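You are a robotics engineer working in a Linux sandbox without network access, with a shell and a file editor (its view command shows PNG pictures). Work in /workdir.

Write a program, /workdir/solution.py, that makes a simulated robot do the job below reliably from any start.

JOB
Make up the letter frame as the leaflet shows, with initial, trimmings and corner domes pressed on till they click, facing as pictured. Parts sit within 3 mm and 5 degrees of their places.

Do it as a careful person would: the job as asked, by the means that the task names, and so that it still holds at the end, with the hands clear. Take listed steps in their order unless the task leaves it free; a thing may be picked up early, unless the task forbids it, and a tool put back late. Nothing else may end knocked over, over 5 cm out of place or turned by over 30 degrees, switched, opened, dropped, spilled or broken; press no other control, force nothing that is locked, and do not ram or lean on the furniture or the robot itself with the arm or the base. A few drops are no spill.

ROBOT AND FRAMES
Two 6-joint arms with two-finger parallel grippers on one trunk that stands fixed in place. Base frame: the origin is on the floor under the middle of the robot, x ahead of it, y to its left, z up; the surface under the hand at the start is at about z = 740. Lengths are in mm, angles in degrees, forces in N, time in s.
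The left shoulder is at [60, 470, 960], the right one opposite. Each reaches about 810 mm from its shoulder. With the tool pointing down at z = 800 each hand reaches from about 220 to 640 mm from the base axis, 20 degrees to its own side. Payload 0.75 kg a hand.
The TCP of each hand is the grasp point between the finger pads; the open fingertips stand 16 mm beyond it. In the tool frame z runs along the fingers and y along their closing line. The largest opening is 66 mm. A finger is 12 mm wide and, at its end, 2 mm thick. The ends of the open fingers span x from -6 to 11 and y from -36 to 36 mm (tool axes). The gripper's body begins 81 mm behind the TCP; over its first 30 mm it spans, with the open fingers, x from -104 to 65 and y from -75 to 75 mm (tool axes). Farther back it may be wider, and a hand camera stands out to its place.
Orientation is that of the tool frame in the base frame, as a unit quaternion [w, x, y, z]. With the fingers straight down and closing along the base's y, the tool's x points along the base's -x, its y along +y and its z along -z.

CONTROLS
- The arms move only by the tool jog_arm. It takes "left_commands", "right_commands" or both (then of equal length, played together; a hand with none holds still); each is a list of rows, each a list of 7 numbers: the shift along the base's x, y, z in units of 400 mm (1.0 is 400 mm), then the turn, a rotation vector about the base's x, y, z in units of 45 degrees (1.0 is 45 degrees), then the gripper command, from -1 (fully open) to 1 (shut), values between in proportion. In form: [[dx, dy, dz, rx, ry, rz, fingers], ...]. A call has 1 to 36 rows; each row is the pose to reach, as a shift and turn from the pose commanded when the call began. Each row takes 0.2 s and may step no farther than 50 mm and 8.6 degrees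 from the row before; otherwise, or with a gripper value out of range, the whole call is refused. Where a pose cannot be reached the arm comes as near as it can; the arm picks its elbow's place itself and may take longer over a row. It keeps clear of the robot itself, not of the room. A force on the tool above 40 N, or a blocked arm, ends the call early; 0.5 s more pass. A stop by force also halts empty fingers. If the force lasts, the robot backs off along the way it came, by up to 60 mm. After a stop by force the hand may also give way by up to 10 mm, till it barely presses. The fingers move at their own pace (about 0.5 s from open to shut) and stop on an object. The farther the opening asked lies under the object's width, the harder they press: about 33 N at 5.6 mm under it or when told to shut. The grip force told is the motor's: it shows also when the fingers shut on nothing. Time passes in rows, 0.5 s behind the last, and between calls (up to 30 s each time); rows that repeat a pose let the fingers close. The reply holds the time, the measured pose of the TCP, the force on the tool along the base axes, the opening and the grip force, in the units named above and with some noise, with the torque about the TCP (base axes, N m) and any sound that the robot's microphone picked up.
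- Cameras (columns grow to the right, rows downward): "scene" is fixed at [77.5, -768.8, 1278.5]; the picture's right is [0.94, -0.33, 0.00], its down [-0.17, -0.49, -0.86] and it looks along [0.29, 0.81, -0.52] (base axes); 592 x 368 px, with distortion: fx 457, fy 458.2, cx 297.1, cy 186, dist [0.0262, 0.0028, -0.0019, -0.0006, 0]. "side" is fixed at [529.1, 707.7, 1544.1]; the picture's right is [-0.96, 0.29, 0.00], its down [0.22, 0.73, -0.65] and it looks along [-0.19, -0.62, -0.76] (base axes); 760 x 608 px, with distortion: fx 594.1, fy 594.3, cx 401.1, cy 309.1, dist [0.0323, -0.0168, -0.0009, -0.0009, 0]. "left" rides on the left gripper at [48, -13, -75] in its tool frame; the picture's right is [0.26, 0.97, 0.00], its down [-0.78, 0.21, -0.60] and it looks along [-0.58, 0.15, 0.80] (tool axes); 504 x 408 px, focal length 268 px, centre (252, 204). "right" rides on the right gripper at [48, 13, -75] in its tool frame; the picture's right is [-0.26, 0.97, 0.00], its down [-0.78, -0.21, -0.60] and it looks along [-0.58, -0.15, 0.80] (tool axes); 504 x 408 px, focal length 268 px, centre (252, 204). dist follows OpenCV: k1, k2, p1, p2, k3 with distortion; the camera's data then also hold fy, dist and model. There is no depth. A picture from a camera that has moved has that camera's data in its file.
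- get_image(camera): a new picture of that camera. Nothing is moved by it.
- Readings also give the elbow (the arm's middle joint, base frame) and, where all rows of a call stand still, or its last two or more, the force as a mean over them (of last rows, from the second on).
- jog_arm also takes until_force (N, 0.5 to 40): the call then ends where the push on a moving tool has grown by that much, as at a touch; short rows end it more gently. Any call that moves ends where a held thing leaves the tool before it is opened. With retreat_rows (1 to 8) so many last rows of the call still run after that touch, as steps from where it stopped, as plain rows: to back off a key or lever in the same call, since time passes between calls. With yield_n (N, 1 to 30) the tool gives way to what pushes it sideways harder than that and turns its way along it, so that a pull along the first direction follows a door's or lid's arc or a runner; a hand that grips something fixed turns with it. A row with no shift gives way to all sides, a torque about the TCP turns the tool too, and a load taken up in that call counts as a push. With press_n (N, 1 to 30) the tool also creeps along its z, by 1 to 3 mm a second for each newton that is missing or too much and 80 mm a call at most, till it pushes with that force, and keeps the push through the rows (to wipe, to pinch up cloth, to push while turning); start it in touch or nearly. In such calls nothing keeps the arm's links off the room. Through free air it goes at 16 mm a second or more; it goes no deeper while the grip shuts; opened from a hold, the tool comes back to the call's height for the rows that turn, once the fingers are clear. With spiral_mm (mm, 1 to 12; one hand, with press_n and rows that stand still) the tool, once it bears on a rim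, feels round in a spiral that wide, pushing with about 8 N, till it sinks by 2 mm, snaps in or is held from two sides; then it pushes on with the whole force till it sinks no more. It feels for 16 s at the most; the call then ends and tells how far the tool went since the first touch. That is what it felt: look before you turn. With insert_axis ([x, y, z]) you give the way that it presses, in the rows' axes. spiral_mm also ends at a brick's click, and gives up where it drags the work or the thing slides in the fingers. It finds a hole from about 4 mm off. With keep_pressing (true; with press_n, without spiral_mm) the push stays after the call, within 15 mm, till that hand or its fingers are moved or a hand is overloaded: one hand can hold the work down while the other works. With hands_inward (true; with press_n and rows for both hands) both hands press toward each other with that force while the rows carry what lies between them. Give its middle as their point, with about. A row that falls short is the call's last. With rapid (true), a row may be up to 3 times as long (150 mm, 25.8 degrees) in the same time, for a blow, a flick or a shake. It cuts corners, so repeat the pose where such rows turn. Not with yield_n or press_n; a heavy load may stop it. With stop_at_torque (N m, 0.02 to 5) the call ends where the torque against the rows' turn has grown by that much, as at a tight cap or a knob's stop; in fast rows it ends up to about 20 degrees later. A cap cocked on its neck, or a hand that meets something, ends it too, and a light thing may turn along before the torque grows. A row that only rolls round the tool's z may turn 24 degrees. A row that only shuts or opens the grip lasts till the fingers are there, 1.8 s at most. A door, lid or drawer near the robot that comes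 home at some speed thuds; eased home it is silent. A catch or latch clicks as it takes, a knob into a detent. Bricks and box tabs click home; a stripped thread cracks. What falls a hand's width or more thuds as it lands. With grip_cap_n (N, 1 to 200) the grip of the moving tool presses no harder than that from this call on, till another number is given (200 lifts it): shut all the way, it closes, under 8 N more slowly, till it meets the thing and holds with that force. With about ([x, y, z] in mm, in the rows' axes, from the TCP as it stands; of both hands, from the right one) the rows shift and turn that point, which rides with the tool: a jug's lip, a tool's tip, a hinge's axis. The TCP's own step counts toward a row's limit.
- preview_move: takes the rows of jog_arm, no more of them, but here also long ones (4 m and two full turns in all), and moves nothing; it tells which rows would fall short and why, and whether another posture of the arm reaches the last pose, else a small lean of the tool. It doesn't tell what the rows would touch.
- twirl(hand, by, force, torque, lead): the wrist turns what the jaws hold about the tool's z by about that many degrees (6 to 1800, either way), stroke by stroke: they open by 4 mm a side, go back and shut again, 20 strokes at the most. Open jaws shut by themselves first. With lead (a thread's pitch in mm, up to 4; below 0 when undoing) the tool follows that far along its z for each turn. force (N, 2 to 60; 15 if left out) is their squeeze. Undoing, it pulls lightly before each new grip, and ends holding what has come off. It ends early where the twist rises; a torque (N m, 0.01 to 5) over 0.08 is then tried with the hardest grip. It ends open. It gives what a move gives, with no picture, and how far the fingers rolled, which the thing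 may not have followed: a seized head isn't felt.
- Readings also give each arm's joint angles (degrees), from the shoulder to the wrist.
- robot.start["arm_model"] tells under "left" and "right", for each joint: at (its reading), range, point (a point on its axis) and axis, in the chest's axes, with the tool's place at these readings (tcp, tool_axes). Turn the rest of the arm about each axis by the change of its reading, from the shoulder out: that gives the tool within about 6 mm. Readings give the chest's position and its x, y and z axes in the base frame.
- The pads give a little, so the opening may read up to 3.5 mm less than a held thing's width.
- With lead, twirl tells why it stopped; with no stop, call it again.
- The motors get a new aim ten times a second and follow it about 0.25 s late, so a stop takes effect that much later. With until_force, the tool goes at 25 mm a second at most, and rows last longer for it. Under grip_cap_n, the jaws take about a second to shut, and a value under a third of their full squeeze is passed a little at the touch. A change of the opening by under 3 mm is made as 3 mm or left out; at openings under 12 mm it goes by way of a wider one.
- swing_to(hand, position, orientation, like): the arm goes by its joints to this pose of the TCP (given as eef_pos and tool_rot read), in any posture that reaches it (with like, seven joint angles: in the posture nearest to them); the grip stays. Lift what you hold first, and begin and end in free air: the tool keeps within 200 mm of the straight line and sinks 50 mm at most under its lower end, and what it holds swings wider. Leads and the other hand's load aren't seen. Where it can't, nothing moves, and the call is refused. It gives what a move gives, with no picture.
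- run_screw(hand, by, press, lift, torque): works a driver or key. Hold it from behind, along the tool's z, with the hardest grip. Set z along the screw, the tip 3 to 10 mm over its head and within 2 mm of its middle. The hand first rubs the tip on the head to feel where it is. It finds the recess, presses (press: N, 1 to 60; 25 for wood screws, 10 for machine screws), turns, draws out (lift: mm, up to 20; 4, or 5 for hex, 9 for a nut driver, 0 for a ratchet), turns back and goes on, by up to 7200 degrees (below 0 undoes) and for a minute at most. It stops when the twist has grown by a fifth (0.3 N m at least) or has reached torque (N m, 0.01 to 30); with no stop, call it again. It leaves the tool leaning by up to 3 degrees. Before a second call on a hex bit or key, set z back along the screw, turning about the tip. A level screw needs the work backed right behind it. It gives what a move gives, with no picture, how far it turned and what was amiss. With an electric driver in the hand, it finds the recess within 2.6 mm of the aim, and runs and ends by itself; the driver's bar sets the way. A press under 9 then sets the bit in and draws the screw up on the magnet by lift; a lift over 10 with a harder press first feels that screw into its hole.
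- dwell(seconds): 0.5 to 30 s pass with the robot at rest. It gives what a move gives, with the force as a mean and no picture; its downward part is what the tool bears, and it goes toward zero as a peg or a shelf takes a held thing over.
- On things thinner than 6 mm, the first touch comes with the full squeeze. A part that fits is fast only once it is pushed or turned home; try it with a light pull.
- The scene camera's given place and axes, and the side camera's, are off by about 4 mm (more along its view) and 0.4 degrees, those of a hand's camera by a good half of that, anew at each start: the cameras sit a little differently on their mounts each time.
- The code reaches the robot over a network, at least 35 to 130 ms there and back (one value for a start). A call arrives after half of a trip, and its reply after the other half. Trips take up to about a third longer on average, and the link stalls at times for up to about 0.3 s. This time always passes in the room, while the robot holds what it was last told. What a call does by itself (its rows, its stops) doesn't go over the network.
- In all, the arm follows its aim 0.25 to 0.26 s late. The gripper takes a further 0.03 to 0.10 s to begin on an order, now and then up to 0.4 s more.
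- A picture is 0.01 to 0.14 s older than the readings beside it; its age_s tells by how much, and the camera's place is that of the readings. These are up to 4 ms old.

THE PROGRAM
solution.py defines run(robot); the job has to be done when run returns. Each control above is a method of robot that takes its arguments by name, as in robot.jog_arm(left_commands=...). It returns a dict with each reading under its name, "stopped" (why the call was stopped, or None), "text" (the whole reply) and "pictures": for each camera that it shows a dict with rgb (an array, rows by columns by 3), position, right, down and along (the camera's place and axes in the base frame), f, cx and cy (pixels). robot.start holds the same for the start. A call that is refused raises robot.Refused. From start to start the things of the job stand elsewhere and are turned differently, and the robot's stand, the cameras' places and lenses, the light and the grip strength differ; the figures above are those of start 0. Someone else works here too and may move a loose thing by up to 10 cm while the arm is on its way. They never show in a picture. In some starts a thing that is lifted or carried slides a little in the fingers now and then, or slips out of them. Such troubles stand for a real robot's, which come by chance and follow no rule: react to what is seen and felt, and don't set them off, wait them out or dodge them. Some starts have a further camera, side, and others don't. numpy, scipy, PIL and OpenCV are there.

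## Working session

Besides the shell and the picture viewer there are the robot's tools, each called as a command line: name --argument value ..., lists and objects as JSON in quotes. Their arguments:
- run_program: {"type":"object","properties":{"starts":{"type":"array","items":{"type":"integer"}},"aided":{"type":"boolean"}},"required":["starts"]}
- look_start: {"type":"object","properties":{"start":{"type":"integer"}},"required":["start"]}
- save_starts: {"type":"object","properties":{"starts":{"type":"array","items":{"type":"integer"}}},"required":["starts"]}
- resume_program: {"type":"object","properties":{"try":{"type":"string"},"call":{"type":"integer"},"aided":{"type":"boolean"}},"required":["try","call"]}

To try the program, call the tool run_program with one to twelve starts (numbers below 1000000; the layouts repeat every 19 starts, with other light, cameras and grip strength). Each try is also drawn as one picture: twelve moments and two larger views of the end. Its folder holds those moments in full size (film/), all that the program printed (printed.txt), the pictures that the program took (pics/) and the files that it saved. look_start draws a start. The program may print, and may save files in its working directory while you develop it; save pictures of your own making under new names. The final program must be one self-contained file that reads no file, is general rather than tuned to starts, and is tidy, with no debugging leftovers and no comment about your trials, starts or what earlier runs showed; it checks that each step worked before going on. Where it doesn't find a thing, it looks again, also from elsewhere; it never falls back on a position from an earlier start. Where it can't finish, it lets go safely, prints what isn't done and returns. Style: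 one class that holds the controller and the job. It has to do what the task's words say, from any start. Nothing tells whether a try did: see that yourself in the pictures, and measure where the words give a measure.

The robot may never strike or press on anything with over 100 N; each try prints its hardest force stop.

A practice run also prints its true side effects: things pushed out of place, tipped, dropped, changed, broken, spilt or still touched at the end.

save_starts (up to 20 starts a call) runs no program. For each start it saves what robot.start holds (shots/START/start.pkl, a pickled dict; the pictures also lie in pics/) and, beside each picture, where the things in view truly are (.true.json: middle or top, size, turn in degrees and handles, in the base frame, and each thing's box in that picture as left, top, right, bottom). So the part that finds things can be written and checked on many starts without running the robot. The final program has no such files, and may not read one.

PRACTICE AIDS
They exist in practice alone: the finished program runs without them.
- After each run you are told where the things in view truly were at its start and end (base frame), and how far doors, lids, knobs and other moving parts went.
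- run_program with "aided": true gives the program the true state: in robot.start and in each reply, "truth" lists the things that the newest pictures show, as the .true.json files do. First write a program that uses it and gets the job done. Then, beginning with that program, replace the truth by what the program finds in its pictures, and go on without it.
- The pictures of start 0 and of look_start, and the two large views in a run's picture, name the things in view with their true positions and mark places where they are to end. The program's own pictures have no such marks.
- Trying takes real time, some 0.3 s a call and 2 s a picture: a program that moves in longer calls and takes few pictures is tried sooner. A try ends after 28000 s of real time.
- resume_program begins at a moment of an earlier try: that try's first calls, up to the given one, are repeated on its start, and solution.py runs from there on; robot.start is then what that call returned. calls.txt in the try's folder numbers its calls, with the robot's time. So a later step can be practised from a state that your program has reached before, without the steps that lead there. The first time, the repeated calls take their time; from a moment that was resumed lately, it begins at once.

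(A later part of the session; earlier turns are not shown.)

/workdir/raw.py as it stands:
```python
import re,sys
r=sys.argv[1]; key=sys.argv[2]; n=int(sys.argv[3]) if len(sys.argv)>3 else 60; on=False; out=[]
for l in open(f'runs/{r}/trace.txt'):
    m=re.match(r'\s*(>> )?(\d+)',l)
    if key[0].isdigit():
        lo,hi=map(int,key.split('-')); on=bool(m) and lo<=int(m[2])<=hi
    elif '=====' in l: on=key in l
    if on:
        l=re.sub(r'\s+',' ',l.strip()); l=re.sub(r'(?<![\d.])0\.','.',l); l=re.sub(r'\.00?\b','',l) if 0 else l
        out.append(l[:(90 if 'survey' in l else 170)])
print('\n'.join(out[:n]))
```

run_program --starts '[192,191,208,296,290,291,288,300,292,294,301,298]' --aided false

```text
start 192: the program ran to its end; ended at 2712 s after 1744 calls; force stops 0; side effects: none; picture: runs/036_start192/film.png
truly, at the start (base frame, mm): long moulding middle [492.0, 406.0, 746.0], turned 8.0 degrees; short moulding middle [312.0, 166.0, 746.0], turned -90.0 degrees; long moulding middle [457.0, 471.0, 746.0], turned 179.0 degrees; short moulding middle [539.0, 278.0, 746.0], turned 140.0 degrees; mount card middle [377.0, 102.0, 752.0], turned -8.0 degrees; dotted initial middle [351.0, -5.0, 746.0], turned -67.0 degrees; corner dome middle [394.0, -172.0, 751.0], turned -95.0 degrees; corner dome middle [378.0, -345.0, 751.0], turned -95.0 degrees; corner dome middle [449.0, -235.0, 751.0], turned -95.0 degrees; corner dome middle [503.0, -299.0, 751.0], turned -95.0 degrees; large rose middle [508.0, -241.0, 755.0], turned -95.0 degrees; large rose middle [383.0, -287.0, 755.0], turned -25.0 degrees; small rose middle [454.0, -177.0, 753.0], turned -65.0 degrees; small rose middle [557.0, -362.0, 753.0], turned 45.0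 degrees; medium rose middle [438.0, -351.0, 754.0], turned -85.0 degrees; leaf sprig middle [580.0, -196.0, 753.0], turned -45.0 degrees
truly, at the end (base frame, mm): long moulding middle [617.0, 70.0, 754.0], turned -90.0 degrees; short moulding middle [538.0, -34.0, 754.0], turned 180.0 degrees; long moulding middle [458.0, 69.0, 754.0], turned -90.0 degrees; short moulding middle [538.0, 173.0, 754.0], turned -180.0 degrees; mount card middle [556.0, 69.0, 750.0], turned -90.0 degrees; dotted initial middle [555.0, 69.0, 758.0], turned -90.0 degrees; corner dome middle [616.0, 174.0, 767.0], turned 139.0 degrees; corner dome middle [458.0, -34.0, 767.0], turned 17.0 degrees; corner dome middle [616.0, -34.0, 767.0], turned -172.0 degrees; corner dome middle [458.0, 174.0, 767.0], turned 75.0 degrees; large rose middle [580.0, 3.0, 759.0], turned -90.0 degrees; large rose middle [494.0, 137.0, 759.0], turned -90.0 degrees; small rose middle [545.0, 20.0, 757.0], turned -92.0 degrees; small rose middle [533.0, 122.0, 757.0], turned -90.0 degrees; medium rose middle [518.0, -4.0, 758.0], turned -89.0 degrees; leaf sprig middle [487.0, 1.0, 757.0], turned -90.0 degrees
The frame is made up.
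calls 1744 pictures 289 cpu 95

start 191: the program ran to its end; ended at 3027 s after 1927 calls; force stops 0; side effects: none; picture: runs/036_start191/film.png
truly, at the start (base frame, mm): long moulding middle [507.0, 230.0, 746.0], turned -179.0 degrees; short moulding middle [419.0, 453.0, 746.0], turned 2.0 degrees; long moulding middle [415.0, 285.0, 746.0], turned 5.0 degrees; short moulding middle [516.0, 385.0, 746.0], turned 7.0 degrees; mount card middle [317.0, 170.0, 752.0], turned -16.0 degrees; dotted initial middle [284.0, -64.0, 746.0], turned 5.0 degrees; corner dome middle [382.0, -154.0, 751.0], turned -79.0 degrees; corner dome middle [413.0, -325.0, 751.0], turned -79.0 degrees; corner dome middle [451.0, -200.0, 751.0], turned -79.0 degrees; corner dome middle [521.0, -247.0, 751.0], turned -79.0 degrees; large rose middle [510.0, -190.0, 755.0], turned -79.0 degrees; large rose middle [403.0, -268.0, 755.0], turned -9.0 degrees; small rose middle [441.0, -143.0, 753.0], turned -49.0 degrees; small rose middle [590.0, -293.0, 753.0], turned 61.0 degrees; medium rose middle [472.0, -315.0, 754.0], turned -69.0 degrees; leaf sprig middle [567.0, -126.0, 753.0], turned -29.0 degrees
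truly, at the end (base frame, mm): long moulding middle [567.0, 70.0, 754.0], turned 90.0 degrees; short moulding middle [488.0, -33.0, 754.0], turned -180.0 degrees; long moulding middle [409.0, 70.0, 754.0], turned -90.0 degrees; short moulding middle [488.0, 174.0, 754.0], turned 0.0 degrees; mount card middle [506.0, 70.0, 750.0], turned -90.0 degrees; dotted initial middle [506.0, 70.0, 758.0], turned -90.0 degrees; corner dome middle [567.0, 174.0, 767.0], turned -90.0 degrees; corner dome middle [409.0, -34.0, 767.0], turned -179.0 degrees; corner dome middle [567.0, -34.0, 767.0], turned -169.0 degrees; corner dome middle [409.0, 174.0, 767.0], turned 80.0 degrees; large rose middle [531.0, 3.0, 759.0], turned -91.0 degrees; large rose middle [445.0, 137.0, 759.0], turned -90.0 degrees; small rose middle [496.0, 20.0, 757.0], turned -92.0 degrees; small rose middle [484.0, 122.0, 757.0], turned -90.0 degrees; medium rose middle [469.0, -4.0, 758.0], turned -90.0 degrees; leaf sprig middle [438.0, 2.0, 757.0], turned -89.0 degrees
The frame is made up.
calls 1927 pictures 309 cpu 96

start 208: the program ran to its end; ended at 3108 s after 2038 calls; force stops 0; side effects: none; picture: runs/036_start208/film.png
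truly, at the start (base frame, mm): long moulding middle [490.0, 225.0, 746.0], turned 3.0 degrees; short moulding middle [458.0, 312.0, 746.0], turned -4.0 degrees; long moulding middle [472.0, 488.0, 746.0], turned 179.0 degrees; short moulding middle [534.0, 363.0, 746.0], turned 0.0 degrees; mount card middle [428.0, 122.0, 752.0], turned 6.0 degrees; dotted initial middle [431.0, 5.0, 746.0], turned 153.0 degrees; corner dome middle [412.0, -173.0, 751.0], turned -87.0 degrees; corner dome middle [422.0, -347.0, 751.0], turned -87.0 degrees; corner dome middle [475.0, -228.0, 751.0], turned -87.0 degrees; corner dome middle [539.0, -282.0, 751.0], turned -87.0 degrees; large rose middle [535.0, -224.0, 755.0], turned -87.0 degrees; large rose middle [419.0, -289.0, 755.0], turned -17.0 degrees; small rose middle [472.0, -170.0, 753.0], turned -57.0 degrees; small rose middle [602.0, -337.0, 753.0], turned 53.0 degrees; medium rose middle [482.0, -344.0, 754.0], turned -77.0 degrees; leaf sprig middle [600.0, -169.0, 753.0], turned -37.0 degrees
truly, at the end (base frame, mm): long moulding middle [667.0, 70.0, 754.0], turned -90.0 degrees; short moulding middle [588.0, 173.0, 754.0], turned -180.0 degrees; long moulding middle [508.0, 70.0, 754.0], turned -90.0 degrees; short moulding middle [588.0, -34.0, 754.0], turned -180.0 degrees; mount card middle [606.0, 70.0, 750.0], turned -90.0 degrees; dotted initial middle [605.0, 69.0, 758.0], turned -90.0 degrees; corner dome middle [666.0, 174.0, 767.0], turned -121.0 degrees; corner dome middle [508.0, -34.0, 767.0], turned 27.0 degrees; corner dome middle [666.0, -34.0, 767.0], turned -151.0 degrees; corner dome middle [508.0, 174.0, 767.0], turned 89.0 degrees; large rose middle [630.0, 3.0, 759.0], turned -89.0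 degrees; large rose middle [544.0, 137.0, 759.0], turned -89.0 degrees; small rose middle [595.0, 20.0, 757.0], turned -91.0 degrees; small rose middle [583.0, 122.0, 757.0], turned -90.0 degrees; medium rose middle [568.0, -4.0, 758.0], turned -90.0 degrees; leaf sprig middle [538.0, 1.0, 757.0], turned -90.0 degrees
The frame is made up.
calls 2038 pictures 325 cpu 94

start 296: the program ran to its end; ended at 5468 s after 3131 calls; force stops 0; side effects: none; picture: runs/036_start296/film.png
truly, at the start (base frame, mm): long moulding middle [591.0, 177.0, 746.0], turned -6.0 degrees; short moulding middle [477.0, 236.0, 746.0], turned -1.0 degrees; long moulding middle [551.0, 315.0, 746.0], turned -5.0 degrees; short moulding middle [576.0, 395.0, 746.0], turned -5.0 degrees; mount card middle [430.0, 58.0, 752.0], turned 6.0 degrees; dotted initial middle [420.0, -83.0, 746.0], turned -45.0 degrees; corner dome middle [479.0, -221.0, 751.0], turned -87.0 degrees; corner dome middle [487.0, -395.0, 751.0], turned -87.0 degrees; corner dome middle [542.0, -276.0, 751.0], turned -87.0 degrees; corner dome middle [604.0, -332.0, 751.0], turned -87.0 degrees; large rose middle [602.0, -274.0, 755.0], turned -87.0 degrees; large rose middle [484.0, -337.0, 755.0], turned -17.0 degrees; small rose middle [539.0, -218.0, 753.0], turned -57.0 degrees; small rose middle [667.0, -387.0, 753.0], turned 53.0 degrees; medium rose middle [547.0, -392.0, 754.0], turned -77.0 degrees; leaf sprig middle [667.0, -219.0, 753.0], turned -37.0 degrees
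truly, at the end (base frame, mm): long moulding middle [667.0, 20.0, 754.0], turned -90.0 degrees; short moulding middle [588.0, 125.0, 754.0], turned 0.0 degrees; long moulding middle [499.0, 20.0, 759.0], turned -85.0 degrees; short moulding middle [589.0, -84.0, 760.0], turned -180.0 degrees; mount card middle [607.0, 21.0, 750.0], turned -90.0 degrees; dotted initial middle [606.0, 20.0, 758.0], turned -90.0 degrees; corner dome middle [668.0, 124.0, 767.0], turned 155.0 degrees; corner dome middle [488.0, -395.0, 751.0], turned -87.0 degrees; corner dome middle [543.0, -276.0, 751.0], turned -87.0 degrees; corner dome middle [605.0, -331.0, 751.0], turned -87.0 degrees; large rose middle [631.0, -47.0, 759.0], turned -88.0 degrees; large rose middle [546.0, 87.0, 759.0], turned -90.0 degrees; small rose middle [596.0, -30.0, 757.0], turned -92.0 degrees; small rose middle [584.0, 72.0, 757.0], turned -90.0 degrees; medium rose middle [569.0, -54.0, 758.0], turned -90.0 degrees; leaf sprig middle [522.0, -14.0, 758.0], turned -87.0 degrees
the left arm was stopped: stopped in row 1 (left hand): the held thing left the tool; the commanded pose is now the measured one
FAILED leaf sprig the leaf sprig would not go on
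No grip found for the long moulding; looking again.
No grip found for the long moulding; looking again.
No grip found for the long moulding; looking again.
FAILED long moulding the long moulding would not go on
No grip found for the corner dome; looking again.
No grip found for the corner dome; looking again.
No grip found for the corner dome; looking again.
No grip found for the corner dome; looking again.
No grip found for the corner dome; looking again.
No grip found for the corner dome; looking again.
No grip found for the corner dome; looking again.
No grip found for the corner dome; looking again.
No grip found for the corner dome; looking again.
No grip found for the corner dome; looking again.
FAILED corner dome the corner dome would not go on
Stopped: the corner dome would not go on
Not done: leaf sprig, long moulding, corner dome, corner dome, corner dome
calls 3131 pictures 471 cpu 293

start 290: the program ran to its end; ended at 2418 s after 1622 calls; force stops 0; side effects: none; picture: runs/036_start290/film.png
truly, at the start (base frame, mm): long moulding middle [564.0, 100.0, 746.0], turned 0.0 degrees; short moulding middle [456.0, 152.0, 746.0], turned -4.0 degrees; long moulding middle [492.0, 214.0, 746.0], turned -4.0 degrees; short moulding middle [670.0, 285.0, 746.0], turned 165.0 degrees; mount card middle [360.0, 10.0, 752.0], turned -17.0 degrees; dotted initial middle [334.0, -106.0, 746.0], turned 108.0 degrees; corner dome middle [397.0, -355.0, 751.0], turned -71.0 degrees; corner dome middle [454.0, -520.0, 751.0], turned -71.0 degrees; corner dome middle [473.0, -391.0, 751.0], turned -71.0 degrees; corner dome middle [548.0, -426.0, 751.0], turned -71.0 degrees; large rose middle [530.0, -371.0, 755.0], turned -71.0 degrees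; large rose middle [435.0, -465.0, 755.0], turned -1.0 degrees; small rose middle [454.0, -336.0, 753.0], turned -41.0 degrees; small rose middle [624.0, -462.0, 753.0], turned 69.0 degrees; medium rose middle [510.0, -501.0, 754.0], turned -61.0 degrees; leaf sprig middle [577.0, -300.0, 753.0], turned -21.0 degrees
truly, at the end (base frame, mm): long moulding middle [617.0, -80.0, 754.0], turned -90.0 degrees; short moulding middle [538.0, 24.0, 754.0], turned 0.0 degrees; long moulding middle [459.0, -80.0, 754.0], turned -90.0 degrees; short moulding middle [538.0, -184.0, 754.0], turned 0.0 degrees; mount card middle [556.0, -80.0, 750.0], turned -90.0 degrees; dotted initial middle [556.0, -81.0, 758.0], turned -90.0 degrees; corner dome middle [459.0, 24.0, 767.0], turned 48.0 degrees; corner dome middle [459.0, -184.0, 767.0], turned -168.0 degrees; corner dome middle [617.0, 24.0, 767.0], turned 173.0 degrees; corner dome middle [617.0, -184.0, 767.0], turned -164.0 degrees; large rose middle [581.0, -147.0, 759.0], turned -89.0 degrees; large rose middle [495.0, -13.0, 759.0], turned -89.0 degrees; small rose middle [546.0, -130.0, 757.0], turned -91.0 degrees; small rose middle [534.0, -28.0, 757.0], turned -91.0 degrees; medium rose middle [519.0, -154.0, 758.0], turned -90.0 degrees; leaf sprig middle [488.0, -149.0, 757.0], turned -90.0 degrees
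The frame is made up.
calls 1622 pictures 267 cpu 80

start 291: the program ran to its end; ended at 2689 s after 1771 calls; force stops 0; side effects: none; picture: runs/036_start291/film.png
truly, at the start (base frame, mm): long moulding middle [378.0, 239.0, 746.0], turned -8.0 degrees; short moulding middle [325.0, 302.0, 746.0], turned 0.0 degrees; long moulding middle [370.0, 368.0, 746.0], turned 0.0 degrees; short moulding middle [370.0, 451.0, 746.0], turned -171.0 degrees; mount card middle [240.0, 144.0, 752.0], turned 9.0 degrees; dotted initial middle [247.0, -26.0, 746.0], turned 167.0 degrees; corner dome middle [354.0, -166.0, 751.0], turned -87.0 degrees; corner dome middle [365.0, -340.0, 751.0], turned -87.0 degrees; corner dome middle [418.0, -221.0, 751.0], turned -87.0 degrees; corner dome middle [481.0, -275.0, 751.0], turned -87.0 degrees; large rose middle [478.0, -217.0, 755.0], turned -87.0 degrees; large rose middle [361.0, -282.0, 755.0], turned -17.0 degrees; small rose middle [414.0, -163.0, 753.0], turned -57.0 degrees; small rose middle [545.0, -329.0, 753.0], turned 53.0 degrees; medium rose middle [425.0, -336.0, 754.0], turned -77.0 degrees; leaf sprig middle [542.0, -161.0, 753.0], turned -37.0 degrees
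truly, at the end (base frame, mm): long moulding middle [517.0, 70.0, 754.0], turned 90.0 degrees; short moulding middle [438.0, 174.0, 754.0], turned 0.0 degrees; long moulding middle [358.0, 70.0, 754.0], turned -90.0 degrees; short moulding middle [438.0, -34.0, 754.0], turned 0.0 degrees; mount card middle [456.0, 70.0, 750.0], turned -90.0 degrees; dotted initial middle [456.0, 69.0, 758.0], turned -90.0 degrees; corner dome middle [517.0, 174.0, 767.0], turned 7.0 degrees; corner dome middle [359.0, -34.0, 767.0], turned -171.0 degrees; corner dome middle [517.0, -34.0, 767.0], turned -173.0 degrees; corner dome middle [359.0, 174.0, 767.0], turned -116.0 degrees; large rose middle [481.0, 3.0, 759.0], turned -90.0 degrees; large rose middle [395.0, 137.0, 759.0], turned -90.0 degrees; small rose middle [446.0, 20.0, 757.0], turned -90.0 degrees; small rose middle [434.0, 122.0, 757.0], turned -90.0 degrees; medium rose middle [419.0, -4.0, 758.0], turned -90.0 degrees; leaf sprig middle [388.0, 1.0, 757.0], turned -90.0 degrees
the left arm was stopped: stopped in row 16 (left hand): the held thing left the tool; the commanded pose is now the measured one
The frame is made up.
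calls 1771 pictures 281 cpu 91

start 288: the program ran to its end; ended at 2906 s after 1761 calls; force stops 0; side effects: none; picture: runs/036_start288/film.png
truly, at the start (base frame, mm): long moulding middle [349.0, 239.0, 746.0], turned 171.0 degrees; short moulding middle [436.0, 297.0, 746.0], turned 1.0 degrees; long moulding middle [375.0, 361.0, 746.0], turned 1.0 degrees; short moulding middle [316.0, 425.0, 746.0], turned -5.0 degrees; mount card middle [253.0, 106.0, 752.0], turned -28.0 degrees; dotted initial middle [241.0, -18.0, 746.0], turned 146.0 degrees; corner dome middle [287.0, -124.0, 751.0], turned -89.0 degrees; corner dome middle [291.0, -298.0, 751.0], turned -89.0 degrees; corner dome middle [348.0, -181.0, 751.0], turned -89.0 degrees; corner dome middle [409.0, -237.0, 751.0], turned -89.0 degrees; large rose middle [408.0, -179.0, 755.0], turned -89.0 degrees; large rose middle [289.0, -240.0, 755.0], turned -19.0 degrees; small rose middle [347.0, -123.0, 753.0], turned -59.0 degrees; small rose middle [471.0, -294.0, 753.0], turned 51.0 degrees; medium rose middle [351.0, -297.0, 754.0], turned -79.0 degrees; leaf sprig middle [474.0, -126.0, 753.0], turned -39.0 degrees
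truly, at the end (base frame, mm): long moulding middle [517.0, 70.0, 754.0], turned -90.0 degrees; short moulding middle [438.0, 175.0, 754.0], turned 0.0 degrees; long moulding middle [358.0, 71.0, 754.0], turned -90.0 degrees; short moulding middle [438.0, -34.0, 754.0], turned 180.0 degrees; mount card middle [456.0, 70.0, 750.0], turned -91.0 degrees; dotted initial middle [456.0, 70.0, 758.0], turned -90.0 degrees; corner dome middle [517.0, 174.0, 767.0], turned -92.0 degrees; corner dome middle [309.0, -306.0, 751.0], turned -92.0 degrees; corner dome middle [516.0, -34.0, 767.0], turned 177.0 degrees; corner dome middle [359.0, 175.0, 767.0], turned 2.0 degrees; large rose middle [481.0, 3.0, 759.0], turned -88.0 degrees; large rose middle [395.0, 138.0, 759.0], turned -91.0 degrees; small rose middle [446.0, 21.0, 757.0], turned -90.0 degrees; small rose middle [434.0, 123.0, 757.0], turned -91.0 degrees; medium rose middle [419.0, -3.0, 758.0], turned -90.0 degrees; leaf sprig middle [387.0, 2.0, 757.0], turned -90.0 degrees
No grip found for the corner dome; looking again.
No grip found for the corner dome; looking again.
No grip found for the corner dome; looking again.
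No grip found for the corner dome; looking again.
No grip found for the corner dome; looking again.
No grip found for the corner dome; looking again.
No grip found for the corner dome; looking again.
No grip found for the corner dome; looking again.
No grip found for the corner dome; looking again.
FAILED corner dome the corner dome would not go on
Not done: corner dome
calls 1761 pictures 297 cpu 115

start 300: the program ran to its end; ended at 3069 s after 1908 calls; force stops 0; side effects: none; picture: runs/036_start300/film.png
truly, at the start (base frame, mm): long moulding middle [533.0, 185.0, 746.0], turned 12.0 degrees; short moulding middle [468.0, 260.0, 746.0], turned -5.0 degrees; long moulding middle [400.0, 317.0, 746.0], turned 5.0 degrees; short moulding middle [630.0, 382.0, 746.0], turned -173.0 degrees; mount card middle [351.0, 89.0, 752.0], turned -21.0 degrees; dotted initial middle [340.0, -17.0, 746.0], turned -99.0 degrees; corner dome middle [419.0, -202.0, 751.0], turned -87.0 degrees; corner dome middle [428.0, -376.0, 751.0], turned -87.0 degrees; corner dome middle [482.0, -257.0, 751.0], turned -87.0 degrees; corner dome middle [545.0, -312.0, 751.0], turned -87.0 degrees; large rose middle [542.0, -254.0, 755.0], turned -87.0 degrees; large rose middle [425.0, -318.0, 755.0], turned -17.0 degrees; small rose middle [479.0, -199.0, 753.0], turned -57.0 degrees; small rose middle [607.0, -367.0, 753.0], turned 53.0 degrees; medium rose middle [488.0, -373.0, 754.0], turned -77.0 degrees; leaf sprig middle [606.0, -199.0, 753.0], turned -37.0 degrees
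truly, at the end (base frame, mm): long moulding middle [618.0, 21.0, 754.0], turned -90.0 degrees; short moulding middle [539.0, 124.0, 754.0], turned -180.0 degrees; long moulding middle [459.0, 21.0, 754.0], turned 90.0 degrees; short moulding middle [539.0, -83.0, 754.0], turned 0.0 degrees; mount card middle [557.0, 21.0, 750.0], turned -90.0 degrees; dotted initial middle [557.0, 20.0, 758.0], turned -90.0 degrees; corner dome middle [618.0, 125.0, 767.0], turned 165.0 degrees; corner dome middle [460.0, -83.0, 767.0], turned -179.0 degrees; corner dome middle [618.0, -83.0, 767.0], turned -173.0 degrees; corner dome middle [460.0, 125.0, 767.0], turned -114.0 degrees; large rose middle [582.0, -46.0, 759.0], turned -90.0 degrees; large rose middle [496.0, 88.0, 759.0], turned -90.0 degrees; small rose middle [547.0, -29.0, 757.0], turned -91.0 degrees; small rose middle [535.0, 73.0, 757.0], turned -90.0 degrees; medium rose middle [520.0, -53.0, 758.0], turned -90.0 degrees; leaf sprig middle [489.0, -48.0, 757.0], turned -89.0 degrees
The frame is made up.
calls 1908 pictures 300 cpu 100

start 292: the program ran to its end; ended at 2832 s after 1768 calls; force stops 0; side effects: none; picture: runs/036_start292/film.png
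truly, at the start (base frame, mm): long moulding middle [487.0, 263.0, 746.0], turned -3.0 degrees; short moulding middle [443.0, 308.0, 746.0], turned 1.0 degrees; long moulding middle [427.0, 371.0, 746.0], turned -12.0 degrees; short moulding middle [411.0, 447.0, 746.0], turned 9.0 degrees; mount card middle [312.0, 135.0, 752.0], turned -20.0 degrees; dotted initial middle [320.0, 4.0, 746.0], turned 151.0 degrees; corner dome middle [376.0, -172.0, 751.0], turned -96.0 degrees; corner dome middle [357.0, -345.0, 751.0], turned -96.0 degrees; corner dome middle [430.0, -237.0, 751.0], turned -96.0 degrees; corner dome middle [483.0, -301.0, 751.0], turned -96.0 degrees; large rose middle [489.0, -243.0, 755.0], turned -96.0 degrees; large rose middle [363.0, -287.0, 755.0], turned -26.0 degrees; small rose middle [436.0, -179.0, 753.0], turned -66.0 degrees; small rose middle [536.0, -365.0, 753.0], turned 44.0 degrees; medium rose middle [416.0, -352.0, 754.0], turned -86.0 degrees; leaf sprig middle [562.0, -200.0, 753.0], turned -46.0 degrees
truly, at the end (base frame, mm): long moulding middle [567.0, 70.0, 754.0], turned -90.0 degrees; short moulding middle [488.0, 173.0, 754.0], turned 0.0 degrees; long moulding middle [408.0, 70.0, 754.0], turned 90.0 degrees; short moulding middle [488.0, -34.0, 754.0], turned -180.0 degrees; mount card middle [506.0, 69.0, 750.0], turned -90.0 degrees; dotted initial middle [506.0, 69.0, 758.0], turned -90.0 degrees; corner dome middle [566.0, 174.0, 767.0], turned 98.0 degrees; corner dome middle [409.0, -35.0, 767.0], turned 175.0 degrees; corner dome middle [567.0, -34.0, 767.0], turned 169.0 degrees; corner dome middle [408.0, 173.0, 767.0], turned 86.0 degrees; large rose middle [531.0, 3.0, 759.0], turned -90.0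 degrees; large rose middle [445.0, 137.0, 759.0], turned -90.0 degrees; small rose middle [496.0, 20.0, 757.0], turned -91.0 degrees; small rose middle [484.0, 122.0, 757.0], turned -89.0 degrees; medium rose middle [469.0, -4.0, 758.0], turned -88.0 degrees; leaf sprig middle [438.0, 1.0, 757.0], turned -90.0 degrees
Not all parts were seen; looking again.
The frame is made up.
calls 1768 pictures 295 cpu 95

start 294: the program ran to its end; ended at 2633 s after 1776 calls; force stops 0; side effects: none; picture: runs/036_start294/film.png
truly, at the start (base frame, mm): long moulding middle [411.0, 250.0, 746.0], turned 1.0 degrees; short moulding middle [473.0, 297.0, 746.0], turned -2.0 degrees; long moulding middle [425.0, 364.0, 746.0], turned -1.0 degrees; short moulding middle [381.0, 422.0, 746.0], turned -170.0 degrees; mount card middle [320.0, 88.0, 752.0], turned -6.0 degrees; dotted initial middle [291.0, -14.0, 746.0], turned 11.0 degrees; corner dome middle [339.0, -147.0, 751.0], turned -101.0 degrees; corner dome middle [306.0, -317.0, 751.0], turned -101.0 degrees; corner dome middle [387.0, -215.0, 751.0], turned -101.0 degrees; corner dome middle [435.0, -283.0, 751.0], turned -101.0 degrees; large rose middle [446.0, -226.0, 755.0], turned -101.0 degrees; large rose middle [317.0, -261.0, 755.0], turned -31.0 degrees; small rose middle [398.0, -158.0, 753.0], turned -71.0 degrees; small rose middle [483.0, -351.0, 753.0], turned 39.0 degrees; medium rose middle [365.0, -329.0, 754.0], turned -91.0 degrees; leaf sprig middle [522.0, -188.0, 753.0], turned -51.0 degrees
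truly, at the end (base frame, mm): long moulding middle [567.0, 70.0, 754.0], turned 90.0 degrees; short moulding middle [488.0, 174.0, 754.0], turned 0.0 degrees; long moulding middle [409.0, 70.0, 754.0], turned 90.0 degrees; short moulding middle [488.0, -34.0, 754.0], turned 180.0 degrees; mount card middle [507.0, 70.0, 750.0], turned -90.0 degrees; dotted initial middle [506.0, 69.0, 758.0], turned -90.0 degrees; corner dome middle [567.0, 174.0, 767.0], turned -102.0 degrees; corner dome middle [409.0, -34.0, 767.0], turned 166.0 degrees; corner dome middle [567.0, -34.0, 767.0], turned -6.0 degrees; corner dome middle [409.0, 174.0, 767.0], turned 72.0 degrees; large rose middle [531.0, 3.0, 759.0], turned -89.0 degrees; large rose middle [445.0, 137.0, 759.0], turned -91.0 degrees; small rose middle [496.0, 20.0, 757.0], turned -92.0 degrees; small rose middle [484.0, 122.0, 757.0], turned -90.0 degrees; medium rose middle [469.0, -4.0, 758.0], turned -90.0 degrees; leaf sprig middle [438.0, 1.0, 757.0], turned -92.0 degrees
The frame is made up.
calls 1776 pictures 274 cpu 83

start 301: the program ran to its end; ended at 2596 s after 1675 calls; force stops 0; side effects: none; picture: runs/036_start301/film.png
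truly, at the start (base frame, mm): long moulding middle [514.0, 143.0, 746.0], turned 15.0 degrees; short moulding middle [462.0, 237.0, 746.0], turned -180.0 degrees; long moulding middle [473.0, 355.0, 746.0], turned 1.0 degrees; short moulding middle [453.0, 306.0, 746.0], turned -4.0 degrees; mount card middle [365.0, -3.0, 752.0], turned 3.0 degrees; dotted initial middle [344.0, -112.0, 746.0], turned 1.0 degrees; corner dome middle [402.0, -293.0, 751.0], turned -80.0 degrees; corner dome middle [431.0, -465.0, 751.0], turned -80.0 degrees; corner dome middle [471.0, -341.0, 751.0], turned -80.0 degrees; corner dome middle [539.0, -388.0, 751.0], turned -80.0 degrees; large rose middle [530.0, -331.0, 755.0], turned -80.0 degrees; large rose middle [421.0, -408.0, 755.0], turned -10.0 degrees; small rose middle [461.0, -283.0, 753.0], turned -50.0 degrees; small rose middle [608.0, -435.0, 753.0], turned 60.0 degrees; medium rose middle [490.0, -455.0, 754.0], turned -70.0 degrees; leaf sprig middle [588.0, -268.0, 753.0], turned -30.0 degrees
truly, at the end (base frame, mm): long moulding middle [617.0, -30.0, 754.0], turned -90.0 degrees; short moulding middle [538.0, 74.0, 754.0], turned 0.0 degrees; long moulding middle [459.0, -30.0, 754.0], turned 90.0 degrees; short moulding middle [537.0, -134.0, 754.0], turned 180.0 degrees; mount card middle [556.0, -30.0, 750.0], turned -90.0 degrees; dotted initial middle [556.0, -31.0, 758.0], turned -90.0 degrees; corner dome middle [617.0, 73.0, 767.0], turned -118.0 degrees; corner dome middle [458.0, -134.0, 767.0], turned -174.0 degrees; corner dome middle [616.0, -135.0, 767.0], turned -153.0 degrees; corner dome middle [459.0, 74.0, 767.0], turned -150.0 degrees; large rose middle [581.0, -97.0, 759.0], turned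 -88.0 degrees; large rose middle [495.0, 37.0, 759.0], turned -91.0 degrees; small rose middle [546.0, -80.0, 757.0], turned -90.0 degrees; small rose middle [534.0, 22.0, 757.0], turned -90.0 degrees; medium rose middle [519.0, -104.0, 758.0], turned -90.0 degrees; leaf sprig middle [487.0, -99.0, 757.0], turned -91.0 degrees
The frame is made up.
calls 1675 pictures 273 cpu 94

start 298: the program ran to its end; ended at 2513 s after 1562 calls; force stops 0; side effects: none; picture: runs/036_start298/film.png
truly, at the start (base frame, mm): long moulding middle [347.0, 152.0, 746.0], turned -5.0 degrees; short moulding middle [392.0, 213.0, 746.0], turned 5.0 degrees; long moulding middle [398.0, 261.0, 746.0], turned -1.0 degrees; short moulding middle [333.0, 323.0, 746.0], turned -173.0 degrees; mount card middle [291.0, -28.0, 752.0], turned -8.0 degrees; dotted initial middle [297.0, -131.0, 746.0], turned 93.0 degrees; corner dome middle [302.0, -240.0, 751.0], turned -84.0 degrees; corner dome middle [319.0, -413.0, 751.0], turned -84.0 degrees; corner dome middle [368.0, -292.0, 751.0], turned -84.0 degrees; corner dome middle [433.0, -344.0, 751.0], turned -84.0 degrees; large rose middle [427.0, -286.0, 755.0], turned -84.0 degrees; large rose middle [314.0, -355.0, 755.0], turned -14.0 degrees; small rose middle [362.0, -234.0, 753.0], turned -54.0 degrees; small rose middle [498.0, -396.0, 753.0], turned 56.0 degrees; medium rose middle [379.0, -407.0, 754.0], turned -74.0 degrees; leaf sprig middle [490.0, -228.0, 753.0], turned -34.0 degrees
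truly, at the end (base frame, mm): long moulding middle [518.0, -29.0, 754.0], turned -90.0 degrees; short moulding middle [438.0, 75.0, 754.0], turned 0.0 degrees; long moulding middle [359.0, -30.0, 754.0], turned -90.0 degrees; short moulding middle [439.0, -133.0, 754.0], turned -180.0 degrees; mount card middle [457.0, -29.0, 750.0], turned -90.0 degrees; dotted initial middle [456.0, -30.0, 758.0], turned -89.0 degrees; corner dome middle [517.0, 75.0, 767.0], turned -151.0 degrees; corner dome middle [360.0, -134.0, 767.0], turned -174.0 degrees; corner dome middle [518.0, -133.0, 767.0], turned -165.0 degrees; corner dome middle [359.0, 74.0, 767.0], turned -140.0 degrees; large rose middle [482.0, -96.0, 759.0], turned -90.0 degrees; large rose middle [395.0, 37.0, 759.0], turned -89.0 degrees; small rose middle [446.0, -79.0, 757.0], turned -90.0 degrees; small rose middle [434.0, 23.0, 757.0], turned -88.0 degrees; medium rose middle [420.0, -104.0, 758.0], turned -90.0 degrees; leaf sprig middle [389.0, -98.0, 757.0], turned -90.0 degrees
The frame is made up.
calls 1562 pictures 258 cpu 81
```

```bash
cd /workdir; cp -r src src_v9; python3 raw.py 036_start288 'corner dome' 200 | tail -75 | cut -c1-220
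```

```text
1548 push -.6/5 -1.1/7 -1.1/8 .1/0 side [.8 2.8]
1548 set .00 .00 5.36 False
1551 hover .67 [.2 .3] -4.35 -.00 14.80
1559 at [.6 1.1 .5]
>> 1569 heard: snap
1570 push -2.2/5 -6.3/4 -6.6/6 -6.9/12 -6.9/12 -6.8/12 -7.0/15 -7.1/16 -9.0/18 -9.8/17 -10.1/8 side [.3 .2]
1570 set .00 .00 -2.27 True
1574 placed .86 [1.3 -.7 .0] -.00
1574 ===== corner dome [104.0 -79.0] cpu 83
1577 inspect corner dome .33 .76 [286.6 -295.9 744.0] -4.70 [.6 .1]
1577 plan right .07 tilt 5.00 rest (lean .00 False)
1580 above right .77 [-.4 .3] -.00
1586 push -.3/2 -.3/2 side [-1.2 -.5]
1586 rise 1.02
1590 between .62 [-.1 -.6] .00
1595 shut 14.80 .78 [-.3 .6 .2] -.46
1601 hover .66 [-.1 .7] -.98 -.00 14.80
1608 push -.1/6 -.0/8 side [.4 .6]
1609 felt 2.37 .57 [-1.0 .7]
1611 hover .57 [-.9 3.2] -1.46 .00 14.80
1617 at [.0 1.6 2.3]
1624 push -.4/10 -.5/12 -1.7/10 -3.9/11 -4.8/12 -4.9/14 -4.8/4 side [1.3 -2.6]
1624 set .00 .00 4.42 False
1626 hover .38 [1.1 -4.0] -13.24 .00 14.80
1630 hover .46 [-.2 5.6] -12.05 .00 14.80
1633 hover .35 [1.2 -8.0] -13.67 .00 14.80
1642 push -.7/3 -1.2/2 -1.2/1 side [-.2 .6]
1642 down -.02
1647 inspect corner dome .65 .75 [304.6 -304.8 744.0] 19.97 [18.0 -9.0]
1650 inspect corner dome .52 .66 [305.2 -305.8 744.0] -9.19 [.6 -1.0]
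1657 askew .56 [306.0 -305.1 756.0] 165.54 -.83
1657 upright .50
1657 truth ()
1657 plan right 163.83 tilt 55.00 rest ([230.1 26.2 740.0] -149.26)
1661 inspect corner dome .54 .74 [304.5 -304.5 744.0] -1.90 [-1.5 .6]
1668 askew .60 [305.9 -304.5 756.1] 169.06 -.87
1668 upright .50
1668 truth ()
1668 plan right 186.76 tilt 55.00 rest ([230.1 26.2 740.0] 120.74)
1672 inspect corner dome .54 .57 [305.7 -305.0 744.0] -.52 [-.2 -.5]
1679 askew .66 [305.7 -305.3 756.2] 167.88 -.76
1679 upright .51
1679 truth ()
1679 plan right 174.33 tilt 55.00 rest ([230.1 26.2 740.0] 120.74)
1683 inspect corner dome .54 .68 [305.2 -305.3 744.0] -4.22 [-.5 .0]
1690 askew .62 [305.7 -304.9 756.0] 168.08 -.90
1690 upright .50
1690 truth ()
1690 plan right 175.37 tilt 55.00 rest ([290.5 -3.0 740.0] .74)
1694 inspect corner dome .55 .63 [305.5 -305.4 744.0] -4.45 [-.2 -.5]
1702 askew .67 [306.0 -304.4 756.2] 167.43 -.74
1702 upright .51
1702 truth ()
1702 plan right 179.67 tilt 55.00 rest ([230.1 26.2 740.0] -119.26)
1706 inspect corner dome .54 .59 [305.6 -304.8 744.0] 9.31 [-.4 -.4]
1713 askew .66 [305.7 -305.5 756.0] 166.25 -.89
1713 upright .52
1713 truth ()
1713 plan right 166.73 tilt 55.00 rest ([290.5 -3.0 740.0] -59.26)
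1717 inspect corner dome .55 .60 [305.7 -304.6 744.0] 2.71 [-.0 .8]
1724 askew .61 [306.0 -304.2 756.2] 168.96 -.71
1724 upright .49
1724 truth ()
1724 plan right 200.37 tilt 55.00 rest ([230.1 26.2 740.0] -119.26)
1728 inspect corner dome .54 .62 [305.6 -305.1 744.0] -.32 [-.4 -.8]
1735 askew .65 [305.8 -305.6 756.0] 164.41 -.84
1735 upright .53
1735 truth ()
1735 plan right 157.75 tilt 55.00 rest ([230.1 26.2 740.0] -59.26)
1739 inspect corner dome .55 .60 [305.6 -305.2 744.0] 2.47 [-.3 .4]
1746 askew .65 [305.9 -304.4 755.9] 167.81 -1.01
1746 upright .52
1746 truth ()
1746 plan right 185.76 tilt 55.00 rest ([230.1 26.2 740.0] 120.74)
1746 FAILED the corner dome would not go on
```

```bash
cd /workdir; python3 raw.py 036_start296 'leaf sprig' 130 | grep -v ' survey \| between \| rise ' | cut -c1-200
```

```text
1152 ===== leaf sprig [59.0 -50.0] cpu 68
1157 inspect leaf sprig .49 .75 [660.3 -216.4 744.0] -37.66 [2.3 1.6]
1157 plan right 59.31 tilt 40.00 rest ([389.5 -26.8 740.0] -30.40)
1160 above right .74 [.1 -.1] -.05
1169 push -.5/4 -.4/0 side [.3 -.2]
1184 shut 13.60 .60 [1.0 .5 -.0] 3.99
1190 hover .66 [-.2 .1] .26 -.03 13.60
1197 push -.1/9 .1/2 side [.0 -.4]
1197 down 1.06
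1202 inspect leaf sprig .53 .85 [390.5 -29.6 740.0] -29.58 [1.0 -2.8]
1202 plan left 50.47 tilt 40.00 rest (lean .00 False)
1206 above left .63 [2.2 1.4] -.46
1214 push .0/6 .6/2 side [.2 -1.0]
1224 shut .00 .37 [-.0 .3 .2] -4.26
1229 inspect leaf sprig .41 .80 [403.0 -30.7 740.0] -78.51 [12.4 -1.1]
1237 askew .73 [402.8 -30.6 740.9] .73 .86
1237 upright .73
1237 inspect leaf sprig .53 .83 [403.0 -29.9 740.0] -78.67 [.0 .8]
1237 inspect leaf sprig .45 .74 [402.3 -30.8 740.0] -78.42 [-.6 -.0]
1237 truth ()
1237 plan left 59.47 tilt 50.00 rest (lean .00 False)
1241 above left .46 [.7 -3.3] -.79
1250 push .0/10 .0/4 side [.2 -.2]
>> 1261 stopped in row 1 (left hand): the held thing left the tool; the commanded pose is now the measured one
1261 STOP the left arm was stopped: stopped in row 1 (left hand): the held thing left the tool; the commanded pose is now the measured one
1271 inspect leaf sprig .28 .41 [413.7 -44.0 740.0] -110.32 [10.8 -14.1]
1278 askew .67 [414.1 -42.9 745.6] 35.86 1.30
1278 upright .29
1278 truth ()
1278 plan right .08 tilt 15.00 rest ([414.1 -42.9 740.0] -15.40)
1283 above right .81 [-.4 -.8]
1300 shut 14.00 .70 [.3 -.6 -.1] 1.51
1306 hover .68 [.0 -.0] -.00 -.02 14.00
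1320 push -.2/8 -.2/4 side [.1 .0]
1320 down 1.44
1326 inspect leaf sprig .44 .83 [414.8 -41.5 740.0] -15.42 [.7 1.3]
1334 askew .76 [414.7 -41.5 740.5] .13 .45
1334 upright .76
1334 inspect leaf sprig .47 .84 [414.3 -41.3 740.0] -15.52 [-.5 .3]
1334 inspect leaf sprig .42 .46 [417.1 -43.9 740.0] -54.70 [2.3 -2.3]
1334 truth ()
1334 plan left 54.88 tilt 40.00 rest (lean .00 False)
1338 above left .59 [2.9 .9] -.29
1345 push -.1/12 .2/6 side [-.0 -.2]
1354 shut .00 .12 [-.2 .7 .0] 2.03
1384 inspect leaf sprig .44 .83 [430.0 -41.8 740.0] -72.57 [-2.0 .2]
1392 askew .76 [430.1 -41.7 740.6] .33 .60
1392 upright .76
1392 inspect leaf sprig .47 .79 [429.8 -41.3 740.0] -72.62 [-.2 .4]
1392 inspect leaf sprig .40 .38 [426.4 -47.0 740.0] -54.29 [-3.6 -5.2]
1392 truth ()
1392 plan left 63.37 tilt 35.00 rest (lean .00 False)
1396 above left .67 [.9 .4] -.37
1403 push .0/10 .1/5 side [-.0 -.2]
1416 shut 13.60 .44 [-2.0 .3 1.2] .28
1422 hover .65 [-.0 -.0] .37 .07 13.60
1434 push -7.1/1 -9.6/-2 -10.7/-3 -8.3/-3 8.3/-2 side [2.0 -3.5]
1435 felt 84.19 .66 [1.8 .8]
1438 hover .65 [.1 -.1] .19 .08 13.60
1445 at [9.8 8.2 86.5]
1458 push -6.3/1 -1.3/-3 -4.7/0 16.9/1 -12.8/2 -26.4/-1 -38.1/-3 -50.5/-3 -63.6/-3 -76.2/-4 -83.5/-2 -83.5/0 -69.7/-4 side [-7.0 11.3]
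1458 set .00 .00 10.01 False
1461 hover .63 [.0 .1] .27 .26 13.60
1467 at [8.5 8.8 85.2]
1474 push -1.1/1 -17.3/-2 -14.1/-3 -15.1/-2 -15.7/-2 -7.2/1 21.0/-2 side [4.7 -5.1]
1474 set .00 .00 85.06 False
1477 hover .64 [.1 -.0] .06 .46 13.60
1484 at [6.1 6.4 70.6]
1491 push -1.3/0 -1.2/1 -3.6/0 -3.4/1 -4.1/1 -4.3/1 5.3/-2 side [2.3 -3.0]
1491 set .00 .00 73.27 False
1494 hover .62 [.0 -.0] .17 .46 13.60
1504 at [7.7 7.8 84.2]
1512 push -9.2/2 -13.9/-2 -16.8/-2 -20.2/-2 -19.7/-2 -17.9/-2 -18.3/0 -7.1/-3 side [1.8 -1.7]
1512 set .00 .00 72.86 False
1515 hover .62 [.1 -.1] .42 .69 13.60
1521 at [9.4 7.2 87.2]
1539 push -22.3/0 -28.3/-2 -35.1/-3 -42.2/-3 -49.1/-3 -56.9/-4 -63.8/-2 -70.9/-4 -77.6/-3 -83.9/-4 -90.5/-3 -90.8/-2 -90.5/2 -90.6/3 -90.8/4 -91.1/6 -91.1/8 -88.6/-2 side
1539 set .00 .00 3.06 False
1543 unsure .18 [2.5 -4.1 -.0] .73
1548 unsure .26 [-4.6 -.4 .0] -139.21
1551 unsure .28 [2.0 11.8 .0] 46.95
1554 inspect leaf sprig .46 .30 [524.0 -28.7 747.8] 65.28 [-15.4 13.2]
1557 inspect leaf sprig .52 .71 [515.7 -6.8 747.8] -83.23 [-8.3 21.9]
1560 inspect leaf sprig .56 .69 [515.4 -6.9 747.8] -82.87 [-.4 -.1]
1567 askew .65 [515.7 -7.0 748.6] .91 .65
1567 upright .65
1567 inspect leaf sprig .45 .39 [510.9 -16.3 747.8] -47.41 [-4.5 -9.4]
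1567 inspect leaf sprig .42 .62 [516.2 -2.7 747.8] -80.85 [.9 4.2]
1567 truth ()
1567 plan left 58.87 tilt 40.00 rest (lean .00 False)
1571 above left .66 [1.0 -.7] .13
1577 push -.0/6 -.1/4 side [.1 -.1]
1587 shut 13.60 .34 [.4 -1.8 .3] -6.91
1594 inspect leaf sprig .50 .30 [527.2 -14.0 747.8] -46.28 [11.8 -7.1]
1601 askew .34 [532.3 -13.7 771.5] 154.24 1.03
1601 upright .28
1601 inspect leaf sprig .40 .36 [527.7 -18.1 747.8] -109.24 [.5 -4.1]
1601 inspect leaf sprig .57 .34 [507.9 -17.3 747.8] 53.62 [-19.2 -3.4]
1601 truth ()
1631 inspect leaf sprig .52 .30 [514.5 -30.2 747.8] 80.36 [4.5 -8.2]
1638 askew .32 [522.2 -36.3 758.8] 66.57 -9.41
1638 upright .27
1638 inspect leaf sprig .32 .38 [528.0 -15.2 747.8] 35.61 [13.5 15.0]
1638 inspect leaf sprig .42 .38 [516.5 -19.9 747.8] -34.29 [1.9 10.3]
1638 truth ()
1668 inspect leaf sprig .44 .29 [517.7 -23.3 747.8] 56.27 [9.7 -5.3]
1676 askew .35 [519.7 -27.2 747.7] 33.77 -4.21
1676 upright .32
1676 inspect leaf sprig .36 .37 [521.0 -17.6 747.8] 136.89 [3.3 5.7]
1676 inspect leaf sprig .40 .38 [522.7 -19.8 747.8] -35.61 [4.9 3.6]
1676 truth ()
1702 FAILED the leaf sprig would not go on
```

```bash
cd /workdir; cat t114.py; python3 t114.py 036_start288 1626 1633 1647 1650 1653 1657; cp v.png v1.png; python3 t114.py 036_start296 1206 1221 1224 1338 1351 1354
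```

```text
from dv import *
D=load(sys.argv[1]); ims=[]
for n in map(int,sys.argv[2:]):
    l=[x for x in D['log'] if x['n']>=n][0]; im=cv2.imread(l['file']); cv2.putText(im,f"{l['n']} {l['tag']} {l['hand']}",(3,14),0,.5,(0,255,255),1); ims.append(im)
cv2.imwrite('v.png',mont(ims,3))
```

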